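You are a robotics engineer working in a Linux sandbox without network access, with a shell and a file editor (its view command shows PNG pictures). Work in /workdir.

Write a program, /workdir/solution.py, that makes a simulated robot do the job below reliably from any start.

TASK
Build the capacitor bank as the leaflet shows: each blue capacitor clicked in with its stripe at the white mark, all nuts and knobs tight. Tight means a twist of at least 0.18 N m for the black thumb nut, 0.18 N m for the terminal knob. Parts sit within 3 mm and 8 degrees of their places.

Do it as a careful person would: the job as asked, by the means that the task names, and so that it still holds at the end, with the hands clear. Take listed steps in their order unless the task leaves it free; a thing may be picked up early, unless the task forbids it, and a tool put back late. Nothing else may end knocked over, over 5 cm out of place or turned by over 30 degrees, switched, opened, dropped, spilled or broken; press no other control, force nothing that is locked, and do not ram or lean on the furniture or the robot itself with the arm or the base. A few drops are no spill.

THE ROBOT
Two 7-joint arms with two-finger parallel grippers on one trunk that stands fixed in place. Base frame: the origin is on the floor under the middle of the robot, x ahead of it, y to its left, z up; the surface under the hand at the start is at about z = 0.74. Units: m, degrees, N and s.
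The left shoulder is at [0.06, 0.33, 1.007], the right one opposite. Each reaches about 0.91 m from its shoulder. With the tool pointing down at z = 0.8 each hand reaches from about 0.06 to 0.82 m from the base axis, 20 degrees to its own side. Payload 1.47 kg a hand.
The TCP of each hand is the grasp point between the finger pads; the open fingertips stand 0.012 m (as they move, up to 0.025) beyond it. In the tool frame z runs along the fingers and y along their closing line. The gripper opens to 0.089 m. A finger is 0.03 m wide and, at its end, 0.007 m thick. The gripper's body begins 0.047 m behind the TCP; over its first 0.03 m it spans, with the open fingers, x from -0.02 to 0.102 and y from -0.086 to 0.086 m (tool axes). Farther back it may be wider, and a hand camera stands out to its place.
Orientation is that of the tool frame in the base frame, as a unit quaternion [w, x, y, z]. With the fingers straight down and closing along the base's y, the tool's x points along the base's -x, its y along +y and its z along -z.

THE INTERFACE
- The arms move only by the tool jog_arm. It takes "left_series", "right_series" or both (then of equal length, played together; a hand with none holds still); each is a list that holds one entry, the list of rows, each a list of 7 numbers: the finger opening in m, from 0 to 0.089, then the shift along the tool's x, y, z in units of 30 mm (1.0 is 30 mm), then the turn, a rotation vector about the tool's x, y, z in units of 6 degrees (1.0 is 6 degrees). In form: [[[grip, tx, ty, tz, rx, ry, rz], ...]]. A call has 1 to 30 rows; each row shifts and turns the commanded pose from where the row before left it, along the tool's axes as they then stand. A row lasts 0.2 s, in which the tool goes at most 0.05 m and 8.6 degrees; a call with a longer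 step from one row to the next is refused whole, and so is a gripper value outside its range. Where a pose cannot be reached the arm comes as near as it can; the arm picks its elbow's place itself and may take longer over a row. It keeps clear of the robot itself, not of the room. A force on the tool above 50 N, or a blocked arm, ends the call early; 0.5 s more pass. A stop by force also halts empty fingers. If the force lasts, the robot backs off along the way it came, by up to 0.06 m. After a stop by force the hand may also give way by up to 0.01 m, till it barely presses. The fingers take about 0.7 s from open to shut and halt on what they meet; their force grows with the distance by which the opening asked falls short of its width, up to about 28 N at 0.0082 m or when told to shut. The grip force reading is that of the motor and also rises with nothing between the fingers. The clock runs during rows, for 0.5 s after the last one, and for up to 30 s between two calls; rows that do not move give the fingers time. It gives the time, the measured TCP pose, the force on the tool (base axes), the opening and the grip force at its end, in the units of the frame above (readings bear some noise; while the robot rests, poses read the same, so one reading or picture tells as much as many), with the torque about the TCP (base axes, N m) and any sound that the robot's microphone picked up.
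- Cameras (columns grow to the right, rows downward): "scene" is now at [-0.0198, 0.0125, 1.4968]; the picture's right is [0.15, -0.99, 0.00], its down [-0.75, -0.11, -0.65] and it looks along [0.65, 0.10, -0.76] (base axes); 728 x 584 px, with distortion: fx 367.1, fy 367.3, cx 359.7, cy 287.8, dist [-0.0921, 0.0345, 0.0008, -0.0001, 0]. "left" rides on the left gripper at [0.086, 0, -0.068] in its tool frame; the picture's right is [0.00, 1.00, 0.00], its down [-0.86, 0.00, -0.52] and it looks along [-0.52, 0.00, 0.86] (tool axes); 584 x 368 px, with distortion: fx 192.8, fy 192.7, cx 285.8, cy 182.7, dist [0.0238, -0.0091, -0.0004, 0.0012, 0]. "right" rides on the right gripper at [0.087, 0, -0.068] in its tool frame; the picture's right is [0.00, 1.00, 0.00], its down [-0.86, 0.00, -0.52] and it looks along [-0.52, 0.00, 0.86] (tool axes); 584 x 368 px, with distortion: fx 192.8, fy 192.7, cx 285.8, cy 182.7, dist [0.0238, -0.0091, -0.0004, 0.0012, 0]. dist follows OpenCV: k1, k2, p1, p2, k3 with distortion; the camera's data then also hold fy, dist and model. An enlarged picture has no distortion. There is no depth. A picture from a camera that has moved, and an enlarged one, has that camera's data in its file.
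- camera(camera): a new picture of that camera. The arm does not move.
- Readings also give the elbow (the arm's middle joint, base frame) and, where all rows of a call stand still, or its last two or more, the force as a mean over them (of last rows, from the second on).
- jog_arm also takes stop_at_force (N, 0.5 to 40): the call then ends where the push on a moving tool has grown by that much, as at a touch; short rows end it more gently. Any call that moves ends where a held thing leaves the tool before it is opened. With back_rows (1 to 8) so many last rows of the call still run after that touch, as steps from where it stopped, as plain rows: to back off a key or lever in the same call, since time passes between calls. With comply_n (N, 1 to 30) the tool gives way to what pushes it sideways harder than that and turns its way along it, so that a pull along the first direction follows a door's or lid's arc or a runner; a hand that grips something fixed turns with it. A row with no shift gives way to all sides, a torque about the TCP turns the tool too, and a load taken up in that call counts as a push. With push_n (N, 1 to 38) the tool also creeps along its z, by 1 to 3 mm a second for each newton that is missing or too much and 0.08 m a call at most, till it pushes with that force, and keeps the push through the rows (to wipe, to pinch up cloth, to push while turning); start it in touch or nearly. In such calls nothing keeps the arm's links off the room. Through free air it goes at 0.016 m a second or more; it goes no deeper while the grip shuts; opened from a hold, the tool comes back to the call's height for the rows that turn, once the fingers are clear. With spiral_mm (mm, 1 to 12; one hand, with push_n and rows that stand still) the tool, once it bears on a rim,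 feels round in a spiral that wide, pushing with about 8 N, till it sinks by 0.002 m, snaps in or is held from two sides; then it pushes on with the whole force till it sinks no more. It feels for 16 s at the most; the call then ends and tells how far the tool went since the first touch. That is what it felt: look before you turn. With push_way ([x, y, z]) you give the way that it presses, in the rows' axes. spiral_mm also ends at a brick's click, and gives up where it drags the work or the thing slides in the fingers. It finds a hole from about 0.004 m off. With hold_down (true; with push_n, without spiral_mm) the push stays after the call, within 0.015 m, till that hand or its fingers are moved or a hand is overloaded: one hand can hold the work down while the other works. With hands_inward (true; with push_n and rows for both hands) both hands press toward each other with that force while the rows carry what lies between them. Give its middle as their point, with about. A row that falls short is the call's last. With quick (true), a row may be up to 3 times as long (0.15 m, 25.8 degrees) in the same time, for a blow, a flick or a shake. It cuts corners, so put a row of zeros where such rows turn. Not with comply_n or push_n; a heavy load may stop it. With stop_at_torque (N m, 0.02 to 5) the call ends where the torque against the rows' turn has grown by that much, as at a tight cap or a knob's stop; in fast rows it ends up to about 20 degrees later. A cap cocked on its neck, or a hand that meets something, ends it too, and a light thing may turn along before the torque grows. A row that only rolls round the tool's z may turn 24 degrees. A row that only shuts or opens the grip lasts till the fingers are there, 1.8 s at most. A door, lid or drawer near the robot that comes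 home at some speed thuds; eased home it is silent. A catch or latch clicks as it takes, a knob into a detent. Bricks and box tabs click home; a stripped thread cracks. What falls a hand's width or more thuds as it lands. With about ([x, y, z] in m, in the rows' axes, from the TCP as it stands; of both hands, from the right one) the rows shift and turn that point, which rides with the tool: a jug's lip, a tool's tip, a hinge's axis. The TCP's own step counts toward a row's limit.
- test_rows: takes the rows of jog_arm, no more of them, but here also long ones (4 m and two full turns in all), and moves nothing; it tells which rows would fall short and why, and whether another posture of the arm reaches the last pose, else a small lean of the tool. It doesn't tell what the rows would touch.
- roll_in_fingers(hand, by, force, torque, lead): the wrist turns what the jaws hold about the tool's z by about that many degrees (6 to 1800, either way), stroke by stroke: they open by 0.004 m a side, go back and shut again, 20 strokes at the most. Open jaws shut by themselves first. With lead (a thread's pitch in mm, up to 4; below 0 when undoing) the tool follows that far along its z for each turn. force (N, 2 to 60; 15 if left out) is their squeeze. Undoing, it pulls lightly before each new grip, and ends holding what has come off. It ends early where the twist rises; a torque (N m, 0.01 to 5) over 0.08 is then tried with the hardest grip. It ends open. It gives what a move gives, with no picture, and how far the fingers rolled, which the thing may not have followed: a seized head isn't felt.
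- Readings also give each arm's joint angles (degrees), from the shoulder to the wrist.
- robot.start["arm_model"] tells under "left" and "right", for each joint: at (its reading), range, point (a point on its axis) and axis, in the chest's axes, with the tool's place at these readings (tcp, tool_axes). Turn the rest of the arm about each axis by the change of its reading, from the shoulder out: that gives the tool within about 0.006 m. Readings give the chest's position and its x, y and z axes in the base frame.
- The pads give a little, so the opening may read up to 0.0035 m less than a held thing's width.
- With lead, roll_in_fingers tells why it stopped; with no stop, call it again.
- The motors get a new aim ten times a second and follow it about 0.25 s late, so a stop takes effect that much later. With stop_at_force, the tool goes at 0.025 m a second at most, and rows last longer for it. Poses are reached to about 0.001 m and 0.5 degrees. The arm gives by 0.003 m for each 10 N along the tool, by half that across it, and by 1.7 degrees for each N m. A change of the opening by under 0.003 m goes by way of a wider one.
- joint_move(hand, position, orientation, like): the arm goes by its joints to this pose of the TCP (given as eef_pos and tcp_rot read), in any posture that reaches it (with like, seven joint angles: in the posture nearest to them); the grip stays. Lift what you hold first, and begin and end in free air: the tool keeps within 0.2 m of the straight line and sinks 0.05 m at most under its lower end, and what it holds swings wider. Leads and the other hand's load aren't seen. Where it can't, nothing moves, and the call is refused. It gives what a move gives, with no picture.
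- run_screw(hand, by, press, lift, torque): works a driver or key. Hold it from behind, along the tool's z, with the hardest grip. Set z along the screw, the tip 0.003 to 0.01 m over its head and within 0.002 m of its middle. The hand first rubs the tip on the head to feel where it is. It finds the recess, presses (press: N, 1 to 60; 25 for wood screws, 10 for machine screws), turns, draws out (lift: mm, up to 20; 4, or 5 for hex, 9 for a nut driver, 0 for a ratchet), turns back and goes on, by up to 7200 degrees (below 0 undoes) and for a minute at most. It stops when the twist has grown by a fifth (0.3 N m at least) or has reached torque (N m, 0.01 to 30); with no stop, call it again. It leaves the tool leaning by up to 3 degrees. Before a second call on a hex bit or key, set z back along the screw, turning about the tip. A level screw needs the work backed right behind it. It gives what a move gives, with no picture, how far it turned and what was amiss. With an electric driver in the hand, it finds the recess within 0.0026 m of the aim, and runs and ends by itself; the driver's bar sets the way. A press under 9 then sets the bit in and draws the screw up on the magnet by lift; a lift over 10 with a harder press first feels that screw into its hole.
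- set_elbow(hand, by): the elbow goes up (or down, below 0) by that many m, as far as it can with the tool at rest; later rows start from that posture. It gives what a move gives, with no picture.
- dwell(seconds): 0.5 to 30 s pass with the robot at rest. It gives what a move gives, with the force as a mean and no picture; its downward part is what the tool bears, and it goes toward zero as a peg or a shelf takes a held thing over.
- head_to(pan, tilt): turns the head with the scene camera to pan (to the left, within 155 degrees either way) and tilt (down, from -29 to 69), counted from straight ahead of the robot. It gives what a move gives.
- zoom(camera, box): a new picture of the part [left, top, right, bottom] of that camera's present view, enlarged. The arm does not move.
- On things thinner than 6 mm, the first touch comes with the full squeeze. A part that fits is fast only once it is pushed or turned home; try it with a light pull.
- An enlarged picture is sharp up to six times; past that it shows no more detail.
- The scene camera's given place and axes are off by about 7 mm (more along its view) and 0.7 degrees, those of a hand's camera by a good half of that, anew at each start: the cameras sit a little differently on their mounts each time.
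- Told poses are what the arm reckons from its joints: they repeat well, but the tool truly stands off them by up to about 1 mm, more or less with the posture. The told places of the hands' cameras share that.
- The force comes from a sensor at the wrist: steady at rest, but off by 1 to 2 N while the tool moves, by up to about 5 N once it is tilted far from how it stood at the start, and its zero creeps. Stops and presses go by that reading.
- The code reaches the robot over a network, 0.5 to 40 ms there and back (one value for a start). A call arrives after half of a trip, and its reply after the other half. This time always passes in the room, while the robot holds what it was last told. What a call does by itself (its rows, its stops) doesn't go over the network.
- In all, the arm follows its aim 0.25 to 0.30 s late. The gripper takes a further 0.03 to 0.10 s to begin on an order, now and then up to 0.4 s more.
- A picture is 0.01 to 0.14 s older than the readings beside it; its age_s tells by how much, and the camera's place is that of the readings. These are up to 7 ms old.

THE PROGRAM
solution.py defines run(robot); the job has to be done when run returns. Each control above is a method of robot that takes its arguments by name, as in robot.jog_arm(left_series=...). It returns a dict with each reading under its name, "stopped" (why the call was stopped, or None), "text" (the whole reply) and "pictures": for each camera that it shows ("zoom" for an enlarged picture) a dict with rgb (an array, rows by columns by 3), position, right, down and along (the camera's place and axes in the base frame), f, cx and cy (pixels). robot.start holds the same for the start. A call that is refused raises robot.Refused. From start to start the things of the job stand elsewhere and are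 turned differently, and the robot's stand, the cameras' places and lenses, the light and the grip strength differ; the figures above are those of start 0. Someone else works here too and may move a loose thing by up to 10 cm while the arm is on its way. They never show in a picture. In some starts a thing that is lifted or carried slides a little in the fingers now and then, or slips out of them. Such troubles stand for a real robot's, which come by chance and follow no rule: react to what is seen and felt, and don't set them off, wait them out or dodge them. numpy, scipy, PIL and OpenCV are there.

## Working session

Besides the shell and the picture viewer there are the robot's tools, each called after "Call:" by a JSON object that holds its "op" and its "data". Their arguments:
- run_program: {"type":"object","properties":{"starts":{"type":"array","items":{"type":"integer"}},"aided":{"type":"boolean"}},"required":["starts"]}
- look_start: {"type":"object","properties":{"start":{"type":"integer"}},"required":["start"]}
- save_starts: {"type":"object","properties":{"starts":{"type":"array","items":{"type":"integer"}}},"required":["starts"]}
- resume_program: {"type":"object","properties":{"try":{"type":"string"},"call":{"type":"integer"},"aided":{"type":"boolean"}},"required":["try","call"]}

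Start 0 reads:
time_s: 0.0
left_eef_pos: [0.3359, 0.6205, 1.027]
left_tcp_rot: [0.0, 0.0, 1.0, 0.0]
left_force: [0.0, 0.0, 0.0]
left_torque: [0.0, 0.0, 0.0]
left_gripper_width: 0.0889
left_gripper_force: 0.1
left_joint angles: [-55.1, -15.2, 7.7, 122.6, 2.1, 72.5, 131.6]
left_elbow: [0.051, 0.304, 1.303]
right_eef_pos: [0.4417, -0.1387, 1.0359]
right_tcp_rot: [0.0, 0.0, 1.0, 0.001]
right_force: [0.0, 0.0, 0.0]
right_torque: [0.0, 0.0, 0.0]
right_gripper_width: 0.0889
right_gripper_force: 0.1
right_joint angles: [83.4, -16.7, -50.2, 116.1, -13.2, 75.1, -142.1]
right_elbow: [0.0941, -0.3872, 1.2971]
chest position: [0.0, 0.0001, 1.0071]
chest axes: [[1.0, -0.0002, 0.0], [0.0002, 1.0, 0.0], [0.0, 0.0, 1.0]]
head pan, tilt: [8.6, 49.3]
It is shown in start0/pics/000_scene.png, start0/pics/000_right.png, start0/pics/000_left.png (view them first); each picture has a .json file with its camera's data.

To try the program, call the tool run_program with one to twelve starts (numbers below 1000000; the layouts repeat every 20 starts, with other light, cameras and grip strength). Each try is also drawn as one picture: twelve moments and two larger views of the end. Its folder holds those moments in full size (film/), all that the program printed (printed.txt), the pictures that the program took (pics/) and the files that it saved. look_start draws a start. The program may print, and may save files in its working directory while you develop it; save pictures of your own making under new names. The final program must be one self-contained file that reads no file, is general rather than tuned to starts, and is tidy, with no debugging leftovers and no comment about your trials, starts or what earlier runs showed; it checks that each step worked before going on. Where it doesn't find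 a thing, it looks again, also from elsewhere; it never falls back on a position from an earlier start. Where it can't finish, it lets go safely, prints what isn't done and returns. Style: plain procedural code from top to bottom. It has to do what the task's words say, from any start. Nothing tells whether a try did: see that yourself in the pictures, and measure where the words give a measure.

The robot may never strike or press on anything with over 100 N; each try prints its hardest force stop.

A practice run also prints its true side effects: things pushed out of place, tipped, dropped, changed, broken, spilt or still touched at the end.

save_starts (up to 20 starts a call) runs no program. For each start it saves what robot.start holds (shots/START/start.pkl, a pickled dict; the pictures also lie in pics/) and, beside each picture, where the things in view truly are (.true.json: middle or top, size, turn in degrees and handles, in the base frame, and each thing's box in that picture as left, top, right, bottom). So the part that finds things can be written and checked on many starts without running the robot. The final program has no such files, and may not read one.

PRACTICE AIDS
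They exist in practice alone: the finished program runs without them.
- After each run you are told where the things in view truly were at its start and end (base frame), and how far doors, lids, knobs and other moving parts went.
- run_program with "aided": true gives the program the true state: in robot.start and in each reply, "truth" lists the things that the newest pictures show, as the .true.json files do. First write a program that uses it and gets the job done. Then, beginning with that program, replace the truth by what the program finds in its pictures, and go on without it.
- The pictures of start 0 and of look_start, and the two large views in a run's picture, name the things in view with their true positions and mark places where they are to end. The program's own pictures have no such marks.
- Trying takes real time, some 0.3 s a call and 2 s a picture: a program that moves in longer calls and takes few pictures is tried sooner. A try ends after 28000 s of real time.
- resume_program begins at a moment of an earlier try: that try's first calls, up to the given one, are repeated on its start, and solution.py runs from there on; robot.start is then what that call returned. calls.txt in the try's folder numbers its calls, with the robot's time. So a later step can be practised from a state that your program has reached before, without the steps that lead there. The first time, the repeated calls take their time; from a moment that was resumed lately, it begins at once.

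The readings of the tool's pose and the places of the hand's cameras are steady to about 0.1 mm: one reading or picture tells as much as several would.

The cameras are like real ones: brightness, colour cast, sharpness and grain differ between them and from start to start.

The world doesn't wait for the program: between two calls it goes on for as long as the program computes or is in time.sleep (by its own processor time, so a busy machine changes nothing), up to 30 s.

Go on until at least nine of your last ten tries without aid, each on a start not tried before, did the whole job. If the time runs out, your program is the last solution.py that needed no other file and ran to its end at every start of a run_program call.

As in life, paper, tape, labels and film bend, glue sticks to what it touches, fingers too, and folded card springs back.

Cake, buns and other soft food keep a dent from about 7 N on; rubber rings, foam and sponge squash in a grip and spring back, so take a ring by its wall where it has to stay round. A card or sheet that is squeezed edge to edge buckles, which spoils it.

```bash
cd /workdir; ls -laR . | head -50; cat start0/pics/*.json; nproc; free -g; python3 -c "import cv2, scipy, numpy; print(cv2.__version__, scipy.__version__, numpy.__version__)"
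```

```text
.:
total 16
drwxr-xr-x  4 agent agent 4096 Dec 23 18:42 .
drwxr-xr-x 22 root  root  4096 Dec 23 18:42 ..
drwxr-xr-x  2 agent agent 4096 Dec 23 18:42 pics
drwxr-xr-x  3 agent agent 4096 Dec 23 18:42 start0

./pics:
total 8
drwxr-xr-x 2 agent agent 4096 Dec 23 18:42 .
drwxr-xr-x 4 agent agent 4096 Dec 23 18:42 ..

./start0:
total 12
drwxr-xr-x 3 agent agent 4096 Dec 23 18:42 .
drwxr-xr-x 4 agent agent 4096 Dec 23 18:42 ..
drwxr-xr-x 2 agent agent 4096 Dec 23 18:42 pics

./start0/pics:
total 1256
drwxr-xr-x 2 agent agent   4096 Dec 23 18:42 .
drwxr-xr-x 3 agent agent   4096 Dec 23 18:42 ..
-rw-r--r-- 1 agent agent    273 Jan  1  1970 000_left.json
-rw-r--r-- 1 agent agent 270012 Jan  1  1970 000_left.png
-rw-r--r-- 1 agent agent    275 Jan  1  1970 000_right.json
-rw-r--r-- 1 agent agent 347366 Jan  1  1970 000_right.png
-rw-r--r-- 1 agent agent    277 Jan  1  1970 000_scene.json
-rw-r--r-- 1 agent agent 643246 Jan  1  1970 000_scene.png
{"position": [0.25, 0.6198, 1.0946], "right": [0.0002, 1.0, -0.0013], "down": [0.8561, 0.0005, 0.5169], "along": [0.5169, -0.0012, -0.8561], "f": 192.8, "cx": 285.8, "cy": 182.7, "fy": 192.7, "dist": [0.0238, -0.0091, -0.0004, 0.0012, 0], "model": "radial", "age_s": 0.014}{"position": [0.3544, -0.1385, 1.1041], "right": [-0.0001, 1.0, 0.0001], "down": [0.8553, 0.0001, 0.5181], "along": [0.5181, 0.0002, -0.8553], "f": 192.8, "cx": 285.8, "cy": 182.7, "fy": 192.7, "dist": [0.0238, -0.0091, -0.0004, 0.0012, 0], "model": "radial", "age_s": 0.042}{"position": [-0.0198, 0.0125, 1.4968], "right": [0.1501, -0.9887, 0.0], "down": [-0.7491, -0.1137, -0.6526], "along": [0.6452, 0.098, -0.7577], "f": 367.1, "cx": 359.7, "cy": 287.8, "fy": 367.3, "dist": [-0.0921, 0.0345, 0.0008, -0.0001, 0], "model": "radial", "age_s": 0.013}2
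               total        used        free      shared  buff/cache   available
Mem:               3           0           3           0           0           3
Swap:              0           0           0
4.12.0 1.16.1 2.3.5
```

View /workdir/start0/pics/000_scene.png

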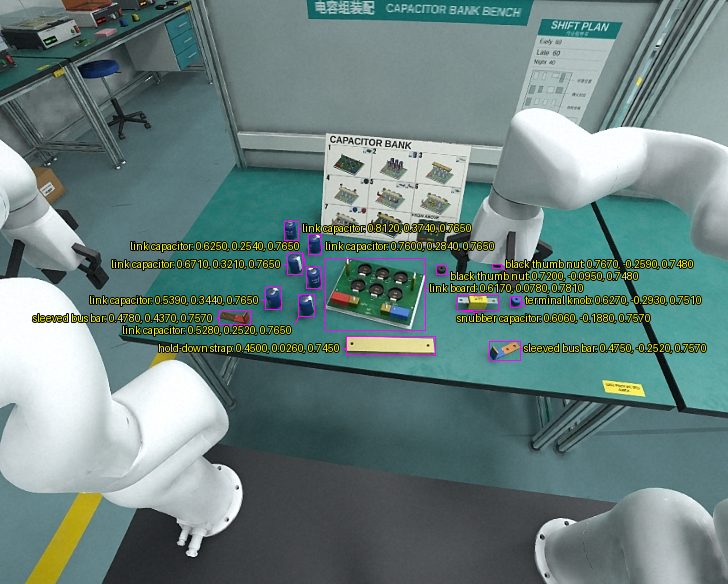

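View /workdir/start0/pics/000_right.png

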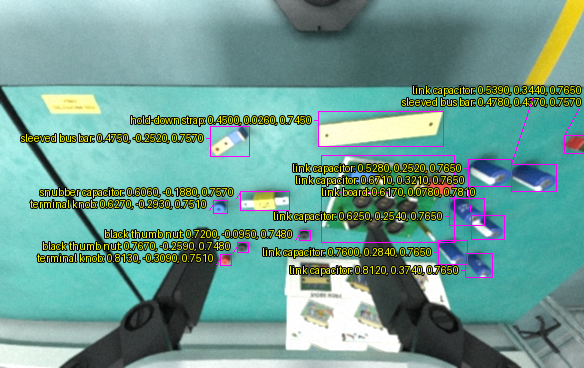

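View /workdir/start0/pics/000_left.png

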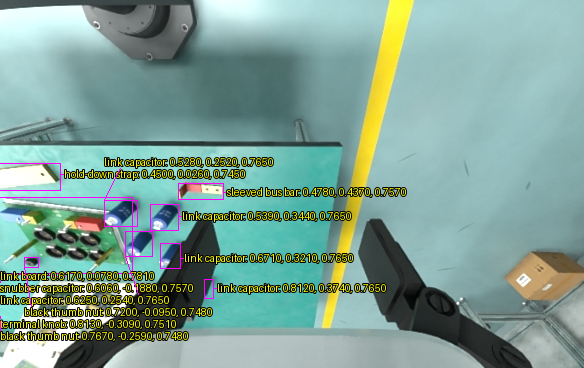

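Call:
{"op": "save_starts", "data": {"starts": [0,1,2,3,4,5,6,7,8,9,10,11,12,13,14,15,16,17,18,19]}}

```text
shots/0: start.pkl, pics/000_scene.true.json, pics/000_right.true.json, pics/000_left.true.json
shots/1: start.pkl, pics/000_scene.true.json, pics/000_right.true.json, pics/000_left.true.json
shots/2: start.pkl, pics/000_scene.true.json, pics/000_right.true.json, pics/000_left.true.json
shots/3: start.pkl, pics/000_scene.true.json, pics/000_right.true.json, pics/000_left.true.json
shots/4: start.pkl, pics/000_scene.true.json, pics/000_right.true.json, pics/000_left.true.json
shots/5: start.pkl, pics/000_scene.true.json, pics/000_right.true.json, pics/000_left.true.json
shots/6: start.pkl, pics/000_scene.true.json, pics/000_right.true.json, pics/000_left.true.json
shots/7: start.pkl, pics/000_scene.true.json, pics/000_right.true.json, pics/000_left.true.json
shots/8: start.pkl, pics/000_scene.true.json, pics/000_right.true.json, pics/000_left.true.json
shots/9: start.pkl, pics/000_scene.true.json, pics/000_right.true.json, pics/000_left.true.json
shots/10: start.pkl, pics/000_scene.true.json, pics/000_right.true.json, pics/000_left.true.json
shots/11: start.pkl, pics/000_scene.true.json, pics/000_right.true.json, pics/000_left.true.json
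shots/12: start.pkl, pics/000_scene.true.json, pics/000_right.true.json, pics/000_left.true.json
shots/13: start.pkl, pics/000_scene.true.json, pics/000_right.true.json, pics/000_left.true.json
shots/14: start.pkl, pics/000_scene.true.json, pics/000_right.true.json, pics/000_left.true.json
shots/15: start.pkl, pics/000_scene.true.json, pics/000_right.true.json, pics/000_left.true.json
shots/16: start.pkl, pics/000_scene.true.json, pics/000_right.true.json, pics/000_left.true.json
shots/17: start.pkl, pics/000_scene.true.json, pics/000_right.true.json, pics/000_left.true.json
shots/18: start.pkl, pics/000_scene.true.json, pics/000_right.true.json, pics/000_left.true.json
shots/19: start.pkl, pics/000_scene.true.json, pics/000_right.true.json, pics/000_left.true.json
```

```bash
cd /workdir; cat > solution.py <<'E'
import numpy as np
from PIL import Image
def run(robot):
    s=robot.start
    print({k:(v if k!='pictures' else list(v)) for k,v in s.items()})
    r=robot.zoom(camera='scene',box=[315,125,480,250]); print(r['text'])
    r=robot.zoom(camera='scene',box=[320,130,400,195])
    r=robot.zoom(camera='scene',box=[395,135,475,200])
    r=robot.zoom(camera='scene',box=[318,180,398,245])
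    r=robot.zoom(camera='scene',box=[390,185,470,250])
    r=robot.zoom(camera='scene',box=[315,245,435,340])
    print({k:(v if k!='rgb' else v.shape) for k,v in r['pictures']['zoom'].items()})
E
```

```text
(no output)
```

Call:
{"op": "run_program", "data": {"starts": [0], "aided": true}}

```text
start 0: the program ran to its end; ended at 0 s after 6 calls; force stops 0; side effects: none; picture: runs/002_start0/film.png
truly, at the start (base frame, m): link board middle [0.617, 0.078, 0.781], turned -99.0 degrees; hold-down strap middle [0.45, 0.026, 0.745], turned -84.0 degrees; sleeved bus bar middle [0.478, 0.437, 0.757], turned -96.0 degrees; sleeved bus bar middle [0.475, -0.252, 0.757], turned 122.0 degrees; snubber capacitor middle [0.606, -0.188, 0.757], turned 96.0 degrees; link capacitor middle [0.671, 0.321, 0.765], turned -4.0 degrees; link capacitor middle [0.812, 0.374, 0.765], turned 93.0 degrees; link capacitor middle [0.76, 0.284, 0.765], turned 41.0 degrees; link capacitor middle [0.625, 0.254, 0.765], turned 129.0 degrees; link capacitor middle [0.528, 0.252, 0.765], turned 26.0 degrees; link capacitor middle [0.539, 0.344, 0.765], turned 57.0 degrees; black thumb nut middle [0.72, -0.095, 0.748], turned 118.0 degrees; terminal knob middle [0.813, -0.309, 0.751], turned -155.0 degrees; black thumb nut middle [0.767, -0.259, 0.748], turned 112.0 degrees; terminal knob middle [0.627, -0.293, 0.751], turned 136.0 degrees
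truly, at the end (base frame, m): link board middle [0.617, 0.078, 0.781], turned -99.0 degrees; hold-down strap middle [0.45, 0.026, 0.745], turned -84.0 degrees; sleeved bus bar middle [0.478, 0.437, 0.757], turned -96.0 degrees; sleeved bus bar middle [0.475, -0.252, 0.757], turned 122.0 degrees; snubber capacitor middle [0.606, -0.188, 0.757], turned 96.0 degrees; link capacitor middle [0.671, 0.321, 0.765], turned -4.0 degrees; link capacitor middle [0.812, 0.374, 0.765], turned 93.0 degrees; link capacitor middle [0.76, 0.284, 0.765], turned 41.0 degrees; link capacitor middle [0.625, 0.254, 0.765], turned 129.0 degrees; link capacitor middle [0.528, 0.252, 0.765], turned 26.0 degrees; link capacitor middle [0.539, 0.344, 0.765], turned 57.0 degrees; black thumb nut middle [0.72, -0.095, 0.748], turned 118.0 degrees; terminal knob middle [0.813, -0.309, 0.751], turned -155.0 degrees; black thumb nut middle [0.767, -0.259, 0.748], turned 112.0 degrees; terminal knob middle [0.627, -0.293, 0.751], turned 136.0 degrees
05], 'yaw': 57.0, 'tilt': 0, 'foot_top_z': [0.74, 0.79]}, {'name': 'black thumb nut', 'centre': [0.72, -0.095, 0.748], 'size': [0.026, 0.026, 0.016], 'yaw': 118.0, 'tilt': 0, 'foot_top_z': [0.74, 0.756]}, {'name': 'terminal knob', 'centre': [0.813, -0.309, 0.751], 'size': [0.026, 0.026, 0.023], 'yaw': -155.0, 'tilt': 0, 'foot_top_z': [0.74, 0.763]}, {'name': 'black thumb nut', 'centre': [0.767, -0.259, 0.748], 'size': [0.026, 0.026, 0.016], 'yaw': 112.0, 'tilt': 0, 'foot_top_z': [0.74, 0.756]}, {'name': 'terminal knob', 'centre': [0.627, -0.293, 0.751], 'size': [0.026, 0.026, 0.023], 'yaw': 136.0, 'tilt': 0, 'foot_top_z': [0.74, 0.763]}], 'pictures': ['scene', 'right', 'left'], 'arm_model': {'left': {'at': [-55.12, -15.16, 7.67, 122.64, 2.09, 72.45, 131.63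], 'range': [[-175.0, 175.0], [-116.0, 118.0], [-175.0, 175.0], [-3.0, 181.0], [-175.0, 175.0], [-95.0, 178.0], [-175.0, 175.0]], 'point': [[0.06, 0.33, 0.0], [0.06, 0.33, 0.0], [0.0162, 0.2671, 0.2828], [0.0506, 0.3043, 0.2964], [0.2853, 0.5639, 0.2667], [0.2853, 0.5639, 0.2667], [0.3358, 0.6206, 0.1697]], 'axis': [[0.0, 0.0, -1.0], [-0.8203, 0.5719, 0.0], [0.1496, 0.2146, -0.9652], [-0.7393, 0.6724, 0.0349], [-0.6335, -0.7122, 0.3022], [-0.7471, 0.6647, 0.0002], [0.0007, 0.0005, 1.0]], 'slides': [False, False, False, False, False, False, False], 'tcp': [0.3357, 0.6205, 0.0199], 'tool_axes': [[-1.0, 0.0005, 0.0007], [0.0005, 1.0, -0.0005], [-0.0007, -0.0005, -1.0]]}, 'right': {'at': [83.36, -16.74, -50.17, 116.13, -13.21, 75.09, -142.14], 'range': [[-175.0, 175.0], [-116.0, 118.0], [-175.0, 175.0], [-3.0, 181.0], [-175.0, 175.0], [-95.0, 178.0], [-175.0, 175.0]], 'point': [[0.06, -0.33, 0.0], [0.06, -0.33, 0.0], [0.0502, -0.4138, 0.2806], [0.094, -0.3865, 0.2903], [0.3815, -0.1854, 0.2755], [0.3815, -0.1854, 0.2755], [0.4416, -0.1387, 0.1786]], 'axis': [[0.0, 0.0, 1.0], [-0.9933, 0.1156, 0.0], [-0.0333, -0.286, 0.9576], [-0.5512, 0.8045, 0.2211], [0.7632, 0.5933, -0.2562], [-0.6137, 0.7896, 0.0003], [0.0007, 0.0009, -1.0]], 'slides': [False, False, False, False, False, False, False], 'tcp': [0.4417, -0.1386, 0.0288], 'tool_axes': [[-1.0, 0.0001, -0.0007], [0.0001, 1.0, 0.0009], [0.0007, 0.0009, -1.0]]}}}
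4.30 times; it has an f, cx and cy of its own
{'position': array([-0.0198,  0.0125,  1.4968]), 'right': array([ 0.1503, -0.9886,  0.    ]), 'down': array([-0.7491, -0.1139, -0.6526]), 'along': array([ 0.6452,  0.0981, -0.7577]), 'f': 2215.9, 'cx': 270.6, 'cy': 262.0, 'age_s': 0.04, 'rgb': (581, 728, 3)}
```

```bash
cd /workdir; ls -R runs | head -60; cat shots/0/pics/000_scene.true.json; cat runs/002_start0/calls.txt; cat runs/002_start0/pics/001*.json
```

```text
runs:
002_start0

runs/002_start0:
calls.txt
film
film.png
pics
printed.txt
solution.py

runs/002_start0/film:
00_0s.png
01_0s.png
02_0s.png
03_0s.png
04_0s.png
05_0s.png
06_0s.png
07_0s.png
08_0s.png
09_0s.png
10_0s.png
11_0s.png

runs/002_start0/pics:
000_left.json
000_left.png
000_right.json
000_right.png
000_scene.json
000_scene.png
001_zoom.json
001_zoom.png
002_zoom.json
002_zoom.png
003_zoom.json
003_zoom.png
004_zoom.json
004_zoom.png
005_zoom.json
005_zoom.png
006_zoom.json
006_zoom.png
{"time_s": 0.0, "things": [{"name": "link board", "centre": [0.617, 0.078, 0.781], "size": [0.232, 0.192, 0.082], "yaw": -99.0, "tilt": 0, "foot_top_z": [0.74, 0.822], "box": [325, 258, 425, 330]}, {"name": "hold-down strap", "centre": [0.45, 0.026, 0.745], "size": [0.212, 0.04, 0.01], "yaw": -84.0, "tilt": 0, "foot_top_z": [0.74, 0.75], "box": [346, 336, 435, 355]}, {"name": "sleeved bus bar", "centre": [0.478, 0.437, 0.757], "size": [0.081, 0.021, 0.034], "yaw": -96.0, "tilt": 0, "foot_top_z": [0.74, 0.774], "box": [219, 310, 250, 324]}, {"name": "sleeved bus bar", "centre": [0.475, -0.252, 0.757], "size": [0.081, 0.021, 0.034], "yaw": 122.0, "tilt": 0, "foot_top_z": [0.74, 0.774], "box": [489, 341, 520, 360]}, {"name": "snubber capacitor", "centre": [0.606, -0.188, 0.757], "size": [0.106, 0.026, 0.034], "yaw": 96.0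, "tilt": 0, "foot_top_z": [0.74, 0.774], "box": [457, 295, 498, 310]}, {"name": "link capacitor", "centre": [0.671, 0.321, 0.765], "size": [0.035, 0.035, 0.05], "yaw": -4.0, "tilt": 0, "foot_top_z": [0.74, 0.79], "box": [287, 253, 302, 274]}, {"name": "link capacitor", "centre": [0.812, 0.374, 0.765], "size": [0.035, 0.035, 0.05], "yaw": 93.0, "tilt": 0, "foot_top_z": [0.74, 0.79], "box": [284, 221, 298, 240]}, {"name": "link capacitor", "centre": [0.76, 0.284, 0.765], "size": [0.035, 0.035, 0.05], "yaw": 41.0, "tilt": 0, "foot_top_z": [0.74, 0.79], "box": [308, 234, 321, 254]}, {"name": "link capacitor", "centre": [0.625, 0.254, 0.765], "size": [0.035, 0.035, 0.05], "yaw": 129.0, "tilt": 0, "foot_top_z": [0.74, 0.79], "box": [306, 267, 321, 288]}, {"name": "link capacitor", "centre": [0.528, 0.252, 0.765], "size": [0.035, 0.035, 0.05], "yaw": 26.0, "tilt": 0, "foot_top_z": [0.74, 0.79], "box": [298, 294, 314, 316]}, {"name": "link capacitor", "centre": [0.539, 0.344, 0.765], "size": [0.035, 0.035, 0.05], "yaw": 57.0, "tilt": 0, "foot_top_z": [0.74, 0.79], "box": [265, 287, 281, 309]}, {"name": "black thumb nut", "centre": [0.72, -0.095, 0.748], "size": [0.026, 0.026, 0.016], "yaw": 118.0, "tilt": 0, "foot_top_z": [0.74, 0.756], "box": [436, 265, 446, 274]}, {"name": "terminal knob", "centre": [0.813, -0.309, 0.751], "size": [0.026, 0.026, 0.023], "yaw": -155.0, "tilt": 0, "foot_top_z": [0.74, 0.763]}, {"name": "black thumb nut", "centre": [0.767, -0.259, 0.748], "size": [0.026, 0.026, 0.016], "yaw": 112.0, "tilt": 0, "foot_top_z": [0.74, 0.756], "box": [492, 264, 501, 268]}, {"name": "terminal knob", "centre": [0.627, -0.293, 0.751], "size": [0.026, 0.026, 0.023], "yaw": 136.0, "tilt": 0, "foot_top_z": [0.74, 0.763], "box": [510, 296, 521, 307]}]}1 0.0 s zoom
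2 0.1 s zoom
3 0.1 s zoom
4 0.1 s zoom
5 0.1 s zoom
6 0.2 s zoom
{"position": [-0.0198, 0.0125, 1.4968], "right": [0.1502, -0.9887, 0.0], "down": [-0.7491, -0.1138, -0.6526], "along": [0.6452, 0.0981, -0.7577], "f": 1579.7, "cx": 195.9, "cy": 731.7, "age_s": 0.02}
```

View /workdir/runs/002_start0/pics/001_zoom.png

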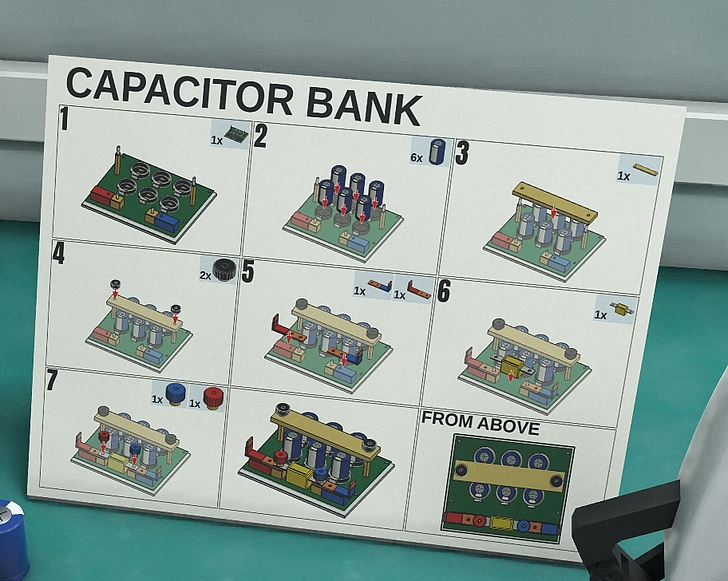

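View /workdir/runs/002_start0/pics/006_zoom.png

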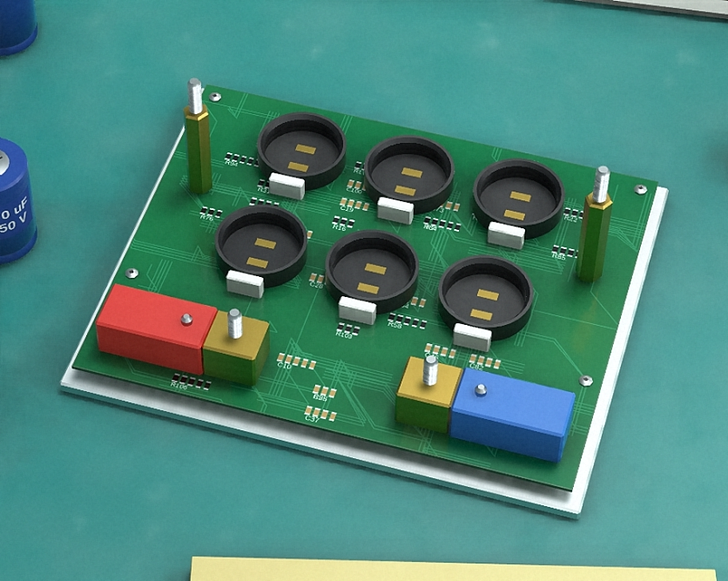

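View /workdir/runs/002_start0/film.png

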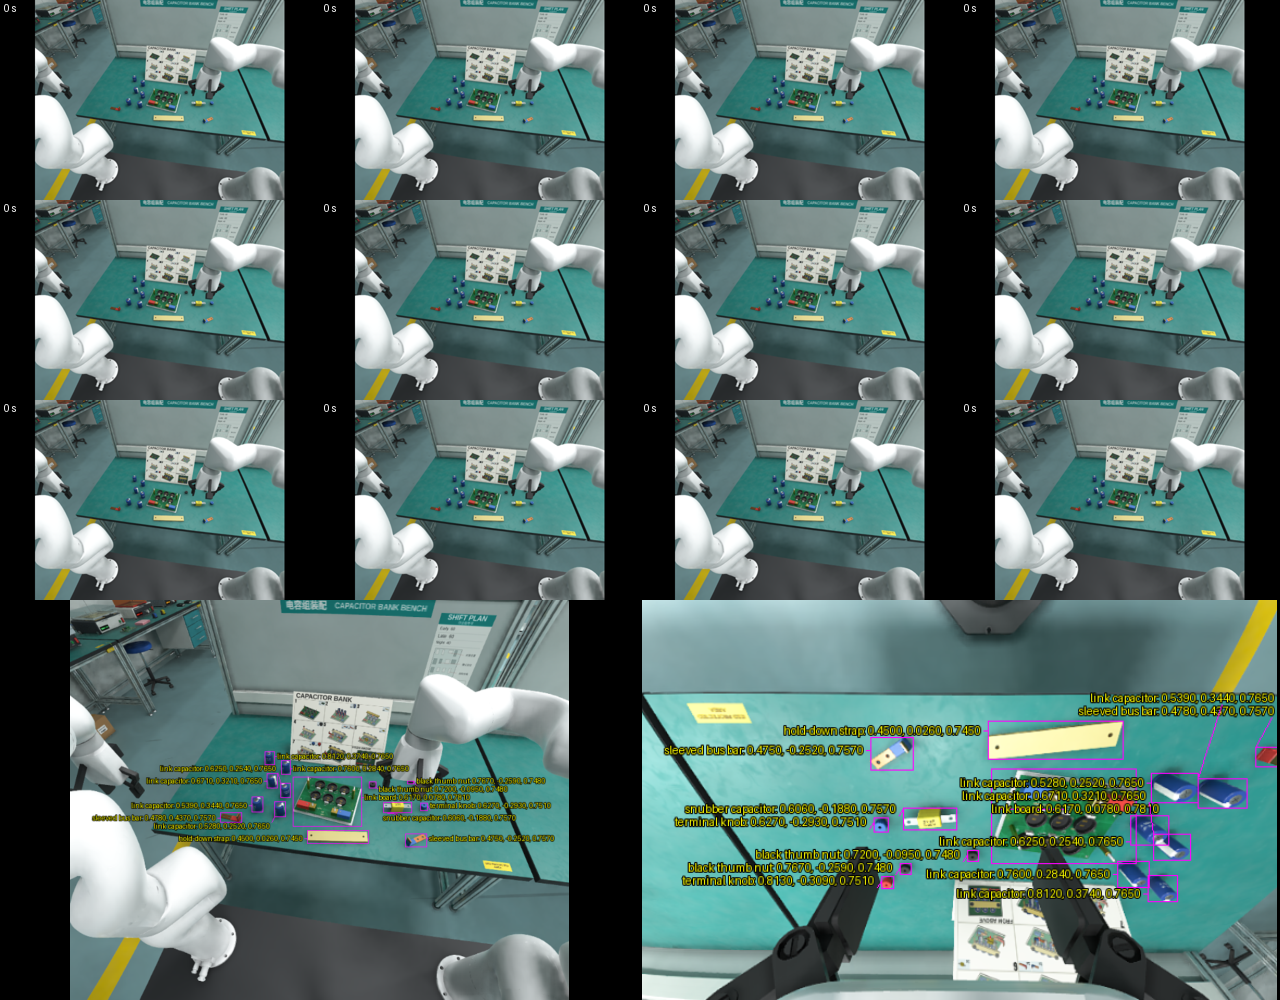

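```bash
cd /workdir; python3 -c "
from PIL import Image
ims=[Image.open(f'runs/002_start0/pics/00{i}_zoom.png') for i in (2,3,4,5)]
print([i.size for i in ims])
W=Image.new('RGB',(1456,1168))
for k,i in enumerate(ims): W.paste(i,((k%2)*728,(k//2)*584))
W.save('pics/leaf.png')
import pickle
W=Image.new('RGB',(4*440,5*260))
for s in range(20):
    d=pickle.load(open(f'shots/{s}/start.pkl','rb'))
    im=Image.fromarray(d['pictures']['scene']['rgb']).crop((140,130,580,390))
    W.paste(im,((s%4)*440,(s//4)*260))
W.save('pics/all.png')
"
python3 - <<'E'
import json,pickle
for s in range(20):
    d=pickle.load(open(f'/workdir/shots/{s}/start.pkl','rb'))
    th={}
    for c in ('scene','left','right'):
        for t in json.load(open(f'/workdir/shots/{s}/pics/000_{c}.true.json'))['things']:
            th[(t['name'],tuple(t['centre']))]=t
    print(s,len(th),d['left_eef_pos'],d['right_eef_pos'],d['head pan, tilt'],d['pictures']['scene']['position'])
    for k,t in sorted(th.items()): print('   ',t['name'],t['centre'],t['size'],t['yaw'],t['tilt'],[x for x in t if x not in('name','centre','size','yaw','tilt','foot_top_z','box')]) if s<4 else None
print(d.keys())
E
```

```text
[(728, 581), (728, 581), (728, 581), (728, 581)]
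0 15 [0.3359, 0.6205, 1.027] [0.4417, -0.1387, 1.0359] [8.6, 49.3] [-0.0198  0.0125  1.4968]
    black thumb nut [0.72, -0.095, 0.748] [0.026, 0.026, 0.016] 118.0 0 []
    black thumb nut [0.767, -0.259, 0.748] [0.026, 0.026, 0.016] 112.0 0 []
    hold-down strap [0.45, 0.026, 0.745] [0.212, 0.04, 0.01] -84.0 0 []
    link board [0.617, 0.078, 0.781] [0.232, 0.192, 0.082] -99.0 0 []
    link capacitor [0.528, 0.252, 0.765] [0.035, 0.035, 0.05] 26.0 0 []
    link capacitor [0.539, 0.344, 0.765] [0.035, 0.035, 0.05] 57.0 0 []
    link capacitor [0.625, 0.254, 0.765] [0.035, 0.035, 0.05] 129.0 0 []
    link capacitor [0.671, 0.321, 0.765] [0.035, 0.035, 0.05] -4.0 0 []
    link capacitor [0.76, 0.284, 0.765] [0.035, 0.035, 0.05] 41.0 0 []
    link capacitor [0.812, 0.374, 0.765] [0.035, 0.035, 0.05] 93.0 0 []
    sleeved bus bar [0.475, -0.252, 0.757] [0.081, 0.021, 0.034] 122.0 0 []
    sleeved bus bar [0.478, 0.437, 0.757] [0.081, 0.021, 0.034] -96.0 0 []
    snubber capacitor [0.606, -0.188, 0.757] [0.106, 0.026, 0.034] 96.0 0 []
    terminal knob [0.627, -0.293, 0.751] [0.026, 0.026, 0.023] 136.0 0 []
    terminal knob [0.813, -0.309, 0.751] [0.026, 0.026, 0.023] -155.0 0 []
1 16 [0.4473, 0.1192, 1.0233] [0.3897, -0.249, 1.086] [-4.2, 52.4] [-0.0225 -0.0058  1.4925]
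    black thumb nut [0.613, -0.26, 0.748] [0.026, 0.026, 0.016] -163.0 0 []
    black thumb nut [0.669, -0.372, 0.748] [0.026, 0.026, 0.016] 48.0 0 []
    hold-down strap [0.351, -0.132, 0.745] [0.212, 0.04, 0.01] -94.0 0 []
    leaflet [0.824, -0.033, 0.873] [0.42, 0.193, 0.265] -92.0 0 []
    link board [0.533, -0.055, 0.781] [0.232, 0.192, 0.082] -96.0 0 []
    link capacitor [0.364, 0.14, 0.765] [0.035, 0.035, 0.05] -5.0 0 []
    link capacitor [0.415, 0.347, 0.765] [0.035, 0.035, 0.05] 154.0 0 []
    link capacitor [0.488, 0.186, 0.765] [0.035, 0.035, 0.05] 137.0 0 []
    link capacitor [0.557, 0.109, 0.765] [0.035, 0.035, 0.05] -71.0 0 []
    link capacitor [0.582, 0.245, 0.765] [0.035, 0.035, 0.05] 176.0 0 []
    link capacitor [0.732, 0.344, 0.765] [0.035, 0.035, 0.05] 60.0 0 []
    sleeved bus bar [0.347, -0.358, 0.757] [0.081, 0.021, 0.034] 115.0 0 []
    sleeved bus bar [0.39, 0.205, 0.757] [0.081, 0.021, 0.034] -166.0 0 []
    snubber capacitor [0.505, -0.305, 0.757] [0.106, 0.026, 0.034] -73.0 0 []
    terminal knob [0.439, -0.345, 0.751] [0.026, 0.026, 0.023] -69.0 0 []
    terminal knob [0.772, -0.317, 0.751] [0.026, 0.026, 0.023] -161.0 0 []
2 15 [0.4525, 0.2329, 1.08] [0.4235, -0.1877, 1.0452] [-4.4, 50.6] [-0.0206 -0.0062  1.495 ]
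    black thumb nut [0.671, -0.254, 0.748] [0.026, 0.026, 0.016] -60.0 0 []
    black thumb nut [0.739, -0.257, 0.748] [0.026, 0.026, 0.016] -79.0 0 []
    hold-down strap [0.46, -0.258, 0.745] [0.212, 0.04, 0.01] 104.0 0 []
    link board [0.647, -0.085, 0.781] [0.232, 0.192, 0.082] -92.0 0 []
    link capacitor [0.488, -0.015, 0.765] [0.035, 0.035, 0.05] 96.0 0 []
    link capacitor [0.565, 0.35, 0.765] [0.035, 0.035, 0.05] -152.0 0 []
    link capacitor [0.651, 0.221, 0.765] [0.035, 0.035, 0.05] -78.0 0 []
    link capacitor [0.702, 0.083, 0.765] [0.035, 0.035, 0.05] -88.0 0 []
    link capacitor [0.711, 0.19, 0.765] [0.035, 0.035, 0.05] -71.0 0 []
    link capacitor [0.726, 0.274, 0.765] [0.035, 0.035, 0.05] 93.0 0 []
    sleeved bus bar [0.504, 0.217, 0.757] [0.081, 0.021, 0.034] 140.0 0 []
    sleeved bus bar [0.521, 0.112, 0.757] [0.081, 0.021, 0.034] 83.0 0 []
    snubber capacitor [0.57, -0.354, 0.757] [0.106, 0.026, 0.034] 89.0 0 []
    terminal knob [0.652, -0.34, 0.751] [0.026, 0.026, 0.023] -39.0 0 []
    terminal knob [0.744, -0.451, 0.751] [0.026, 0.026, 0.023] -144.0 0 []
3 15 [0.4148, 0.2061, 1.0622] [0.4067, -0.2204, 1.0762] [2.1, 51.0] [-0.0208  0.003   1.4945]
    black thumb nut [0.624, -0.193, 0.748] [0.026, 0.026, 0.016] -87.0 0 []
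    black thumb nut [0.708, -0.168, 0.748] [0.026, 0.026, 0.016] 32.0 0 []
    hold-down strap [0.521, 0.017, 0.745] [0.212, 0.04, 0.01] -88.0 0 []
    link board [0.661, -0.002, 0.781] [0.232, 0.192, 0.082] -88.0 0 []
    link capacitor [0.535, 0.165, 0.765] [0.035, 0.035, 0.05] 168.0 0 []
    link capacitor [0.661, 0.312, 0.765] [0.035, 0.035, 0.05] -172.0 0 []
    link capacitor [0.675, 0.181, 0.765] [0.035, 0.035, 0.05] 171.0 0 []
    link capacitor [0.688, 0.478, 0.765] [0.035, 0.035, 0.05] -87.0 0 []
    link capacitor [0.751, 0.299, 0.765] [0.035, 0.035, 0.05] -88.0 0 []
    link capacitor [0.791, 0.389, 0.765] [0.035, 0.035, 0.05] -88.0 0 []
    sleeved bus bar [0.453, -0.032, 0.757] [0.081, 0.021, 0.034] -80.0 0 []
    sleeved bus bar [0.504, -0.225, 0.757] [0.081, 0.021, 0.034] 146.0 0 []
    snubber capacitor [0.698, -0.258, 0.757] [0.106, 0.026, 0.034] 25.0 0 []
    terminal knob [0.69, -0.455, 0.751] [0.026, 0.026, 0.023] -40.0 0 []
    terminal knob [0.7, -0.387, 0.751] [0.026, 0.026, 0.023] 77.0 0 []
4 15 [0.4468, 0.6719, 1.0467] [0.4526, -0.2173, 1.0862] [1.2, 50.8] [-0.0205  0.0017  1.4948]
5 15 [0.4625, 0.2988, 1.0489] [0.4424, -0.1353, 1.0166] [2.0, 47.7] [-0.0175  0.0029  1.4991]
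6 15 [0.4334, 0.1615, 1.0343] [0.4449, -0.127, 1.0425] [4.4, 50.8] [-0.0208  0.0062  1.4947]
7 15 [0.4281, 0.1745, 1.0564] [0.446, -0.1236, 1.0098] [-0.6, 52.5] [-2.2400e-02 -9.0000e-04  1.4924e+00]
8 15 [0.3596, 0.1547, 1.092] [0.4359, -0.155, 1.0199] [-2.4, 49.6] [-0.0194 -0.0035  1.4965]
9 15 [0.4496, 0.1098, 0.9986] [0.4553, -0.3924, 1.0341] [-10.2, 52.5] [-0.0236 -0.0141  1.4924]
10 15 [0.4159, 0.2033, 1.0302] [0.3759, -0.1091, 1.0727] [1.7, 53.4] [-0.0235  0.0023  1.491 ]
11 16 [0.47, 0.2173, 0.9984] [0.4245, -0.1843, 1.0177] [-7.6, 45.1] [-0.0158 -0.0115  1.5031]
12 15 [0.4214, 0.1919, 1.056] [0.5293, -0.3099, 1.0275] [-1.1, 44.1] [-0.0141 -0.0017  1.5047]
13 15 [0.4185, 0.1972, 1.0798] [0.4484, -0.1146, 1.0254] [6.8, 49.9] [-0.0202  0.0097  1.4959]
14 16 [0.443, 0.3581, 1.0806] [0.4567, -0.071, 1.0372] [11.5, 55.8] [-0.0277  0.0151  1.4879]
15 15 [0.4113, 0.212, 1.0227] [0.3706, -0.1267, 1.0989] [4.3, 53.5] [-0.0237  0.006   1.4909]
16 15 [0.3799, 0.5705, 1.0717] [0.3834, -0.2588, 1.0593] [-3.8, 49.9] [-0.0199 -0.0055  1.496 ]
17 15 [0.4349, 0.1585, 1.0681] [0.4087, -0.2177, 1.1004] [1.2, 51.3] [-0.0211  0.0017  1.494 ]
18 15 [0.3383, 0.618, 1.0329] [0.4477, -0.2085, 1.0029] [4.3, 50.5] [-0.0205  0.0062  1.4953]
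19 15 [0.4973, 0.0978, 1.046] [0.4046, -0.2911, 1.0591] [-9.5, 49.0] [-0.0199 -0.0136  1.4972]
dict_keys(['stopped', 'text', 'time_s', 'left_eef_pos', 'left_tcp_rot', 'left_force', 'left_torque', 'left_gripper_width', 'left_gripper_force', 'left_joint angles', 'left_elbow', 'right_eef_pos', 'right_tcp_rot', 'right_force', 'right_torque', 'right_gripper_width', 'right_gripper_force', 'right_joint angles', 'right_elbow', 'chest position', 'chest axes', 'head pan, tilt', 'pictures', 'arm_model'])
```

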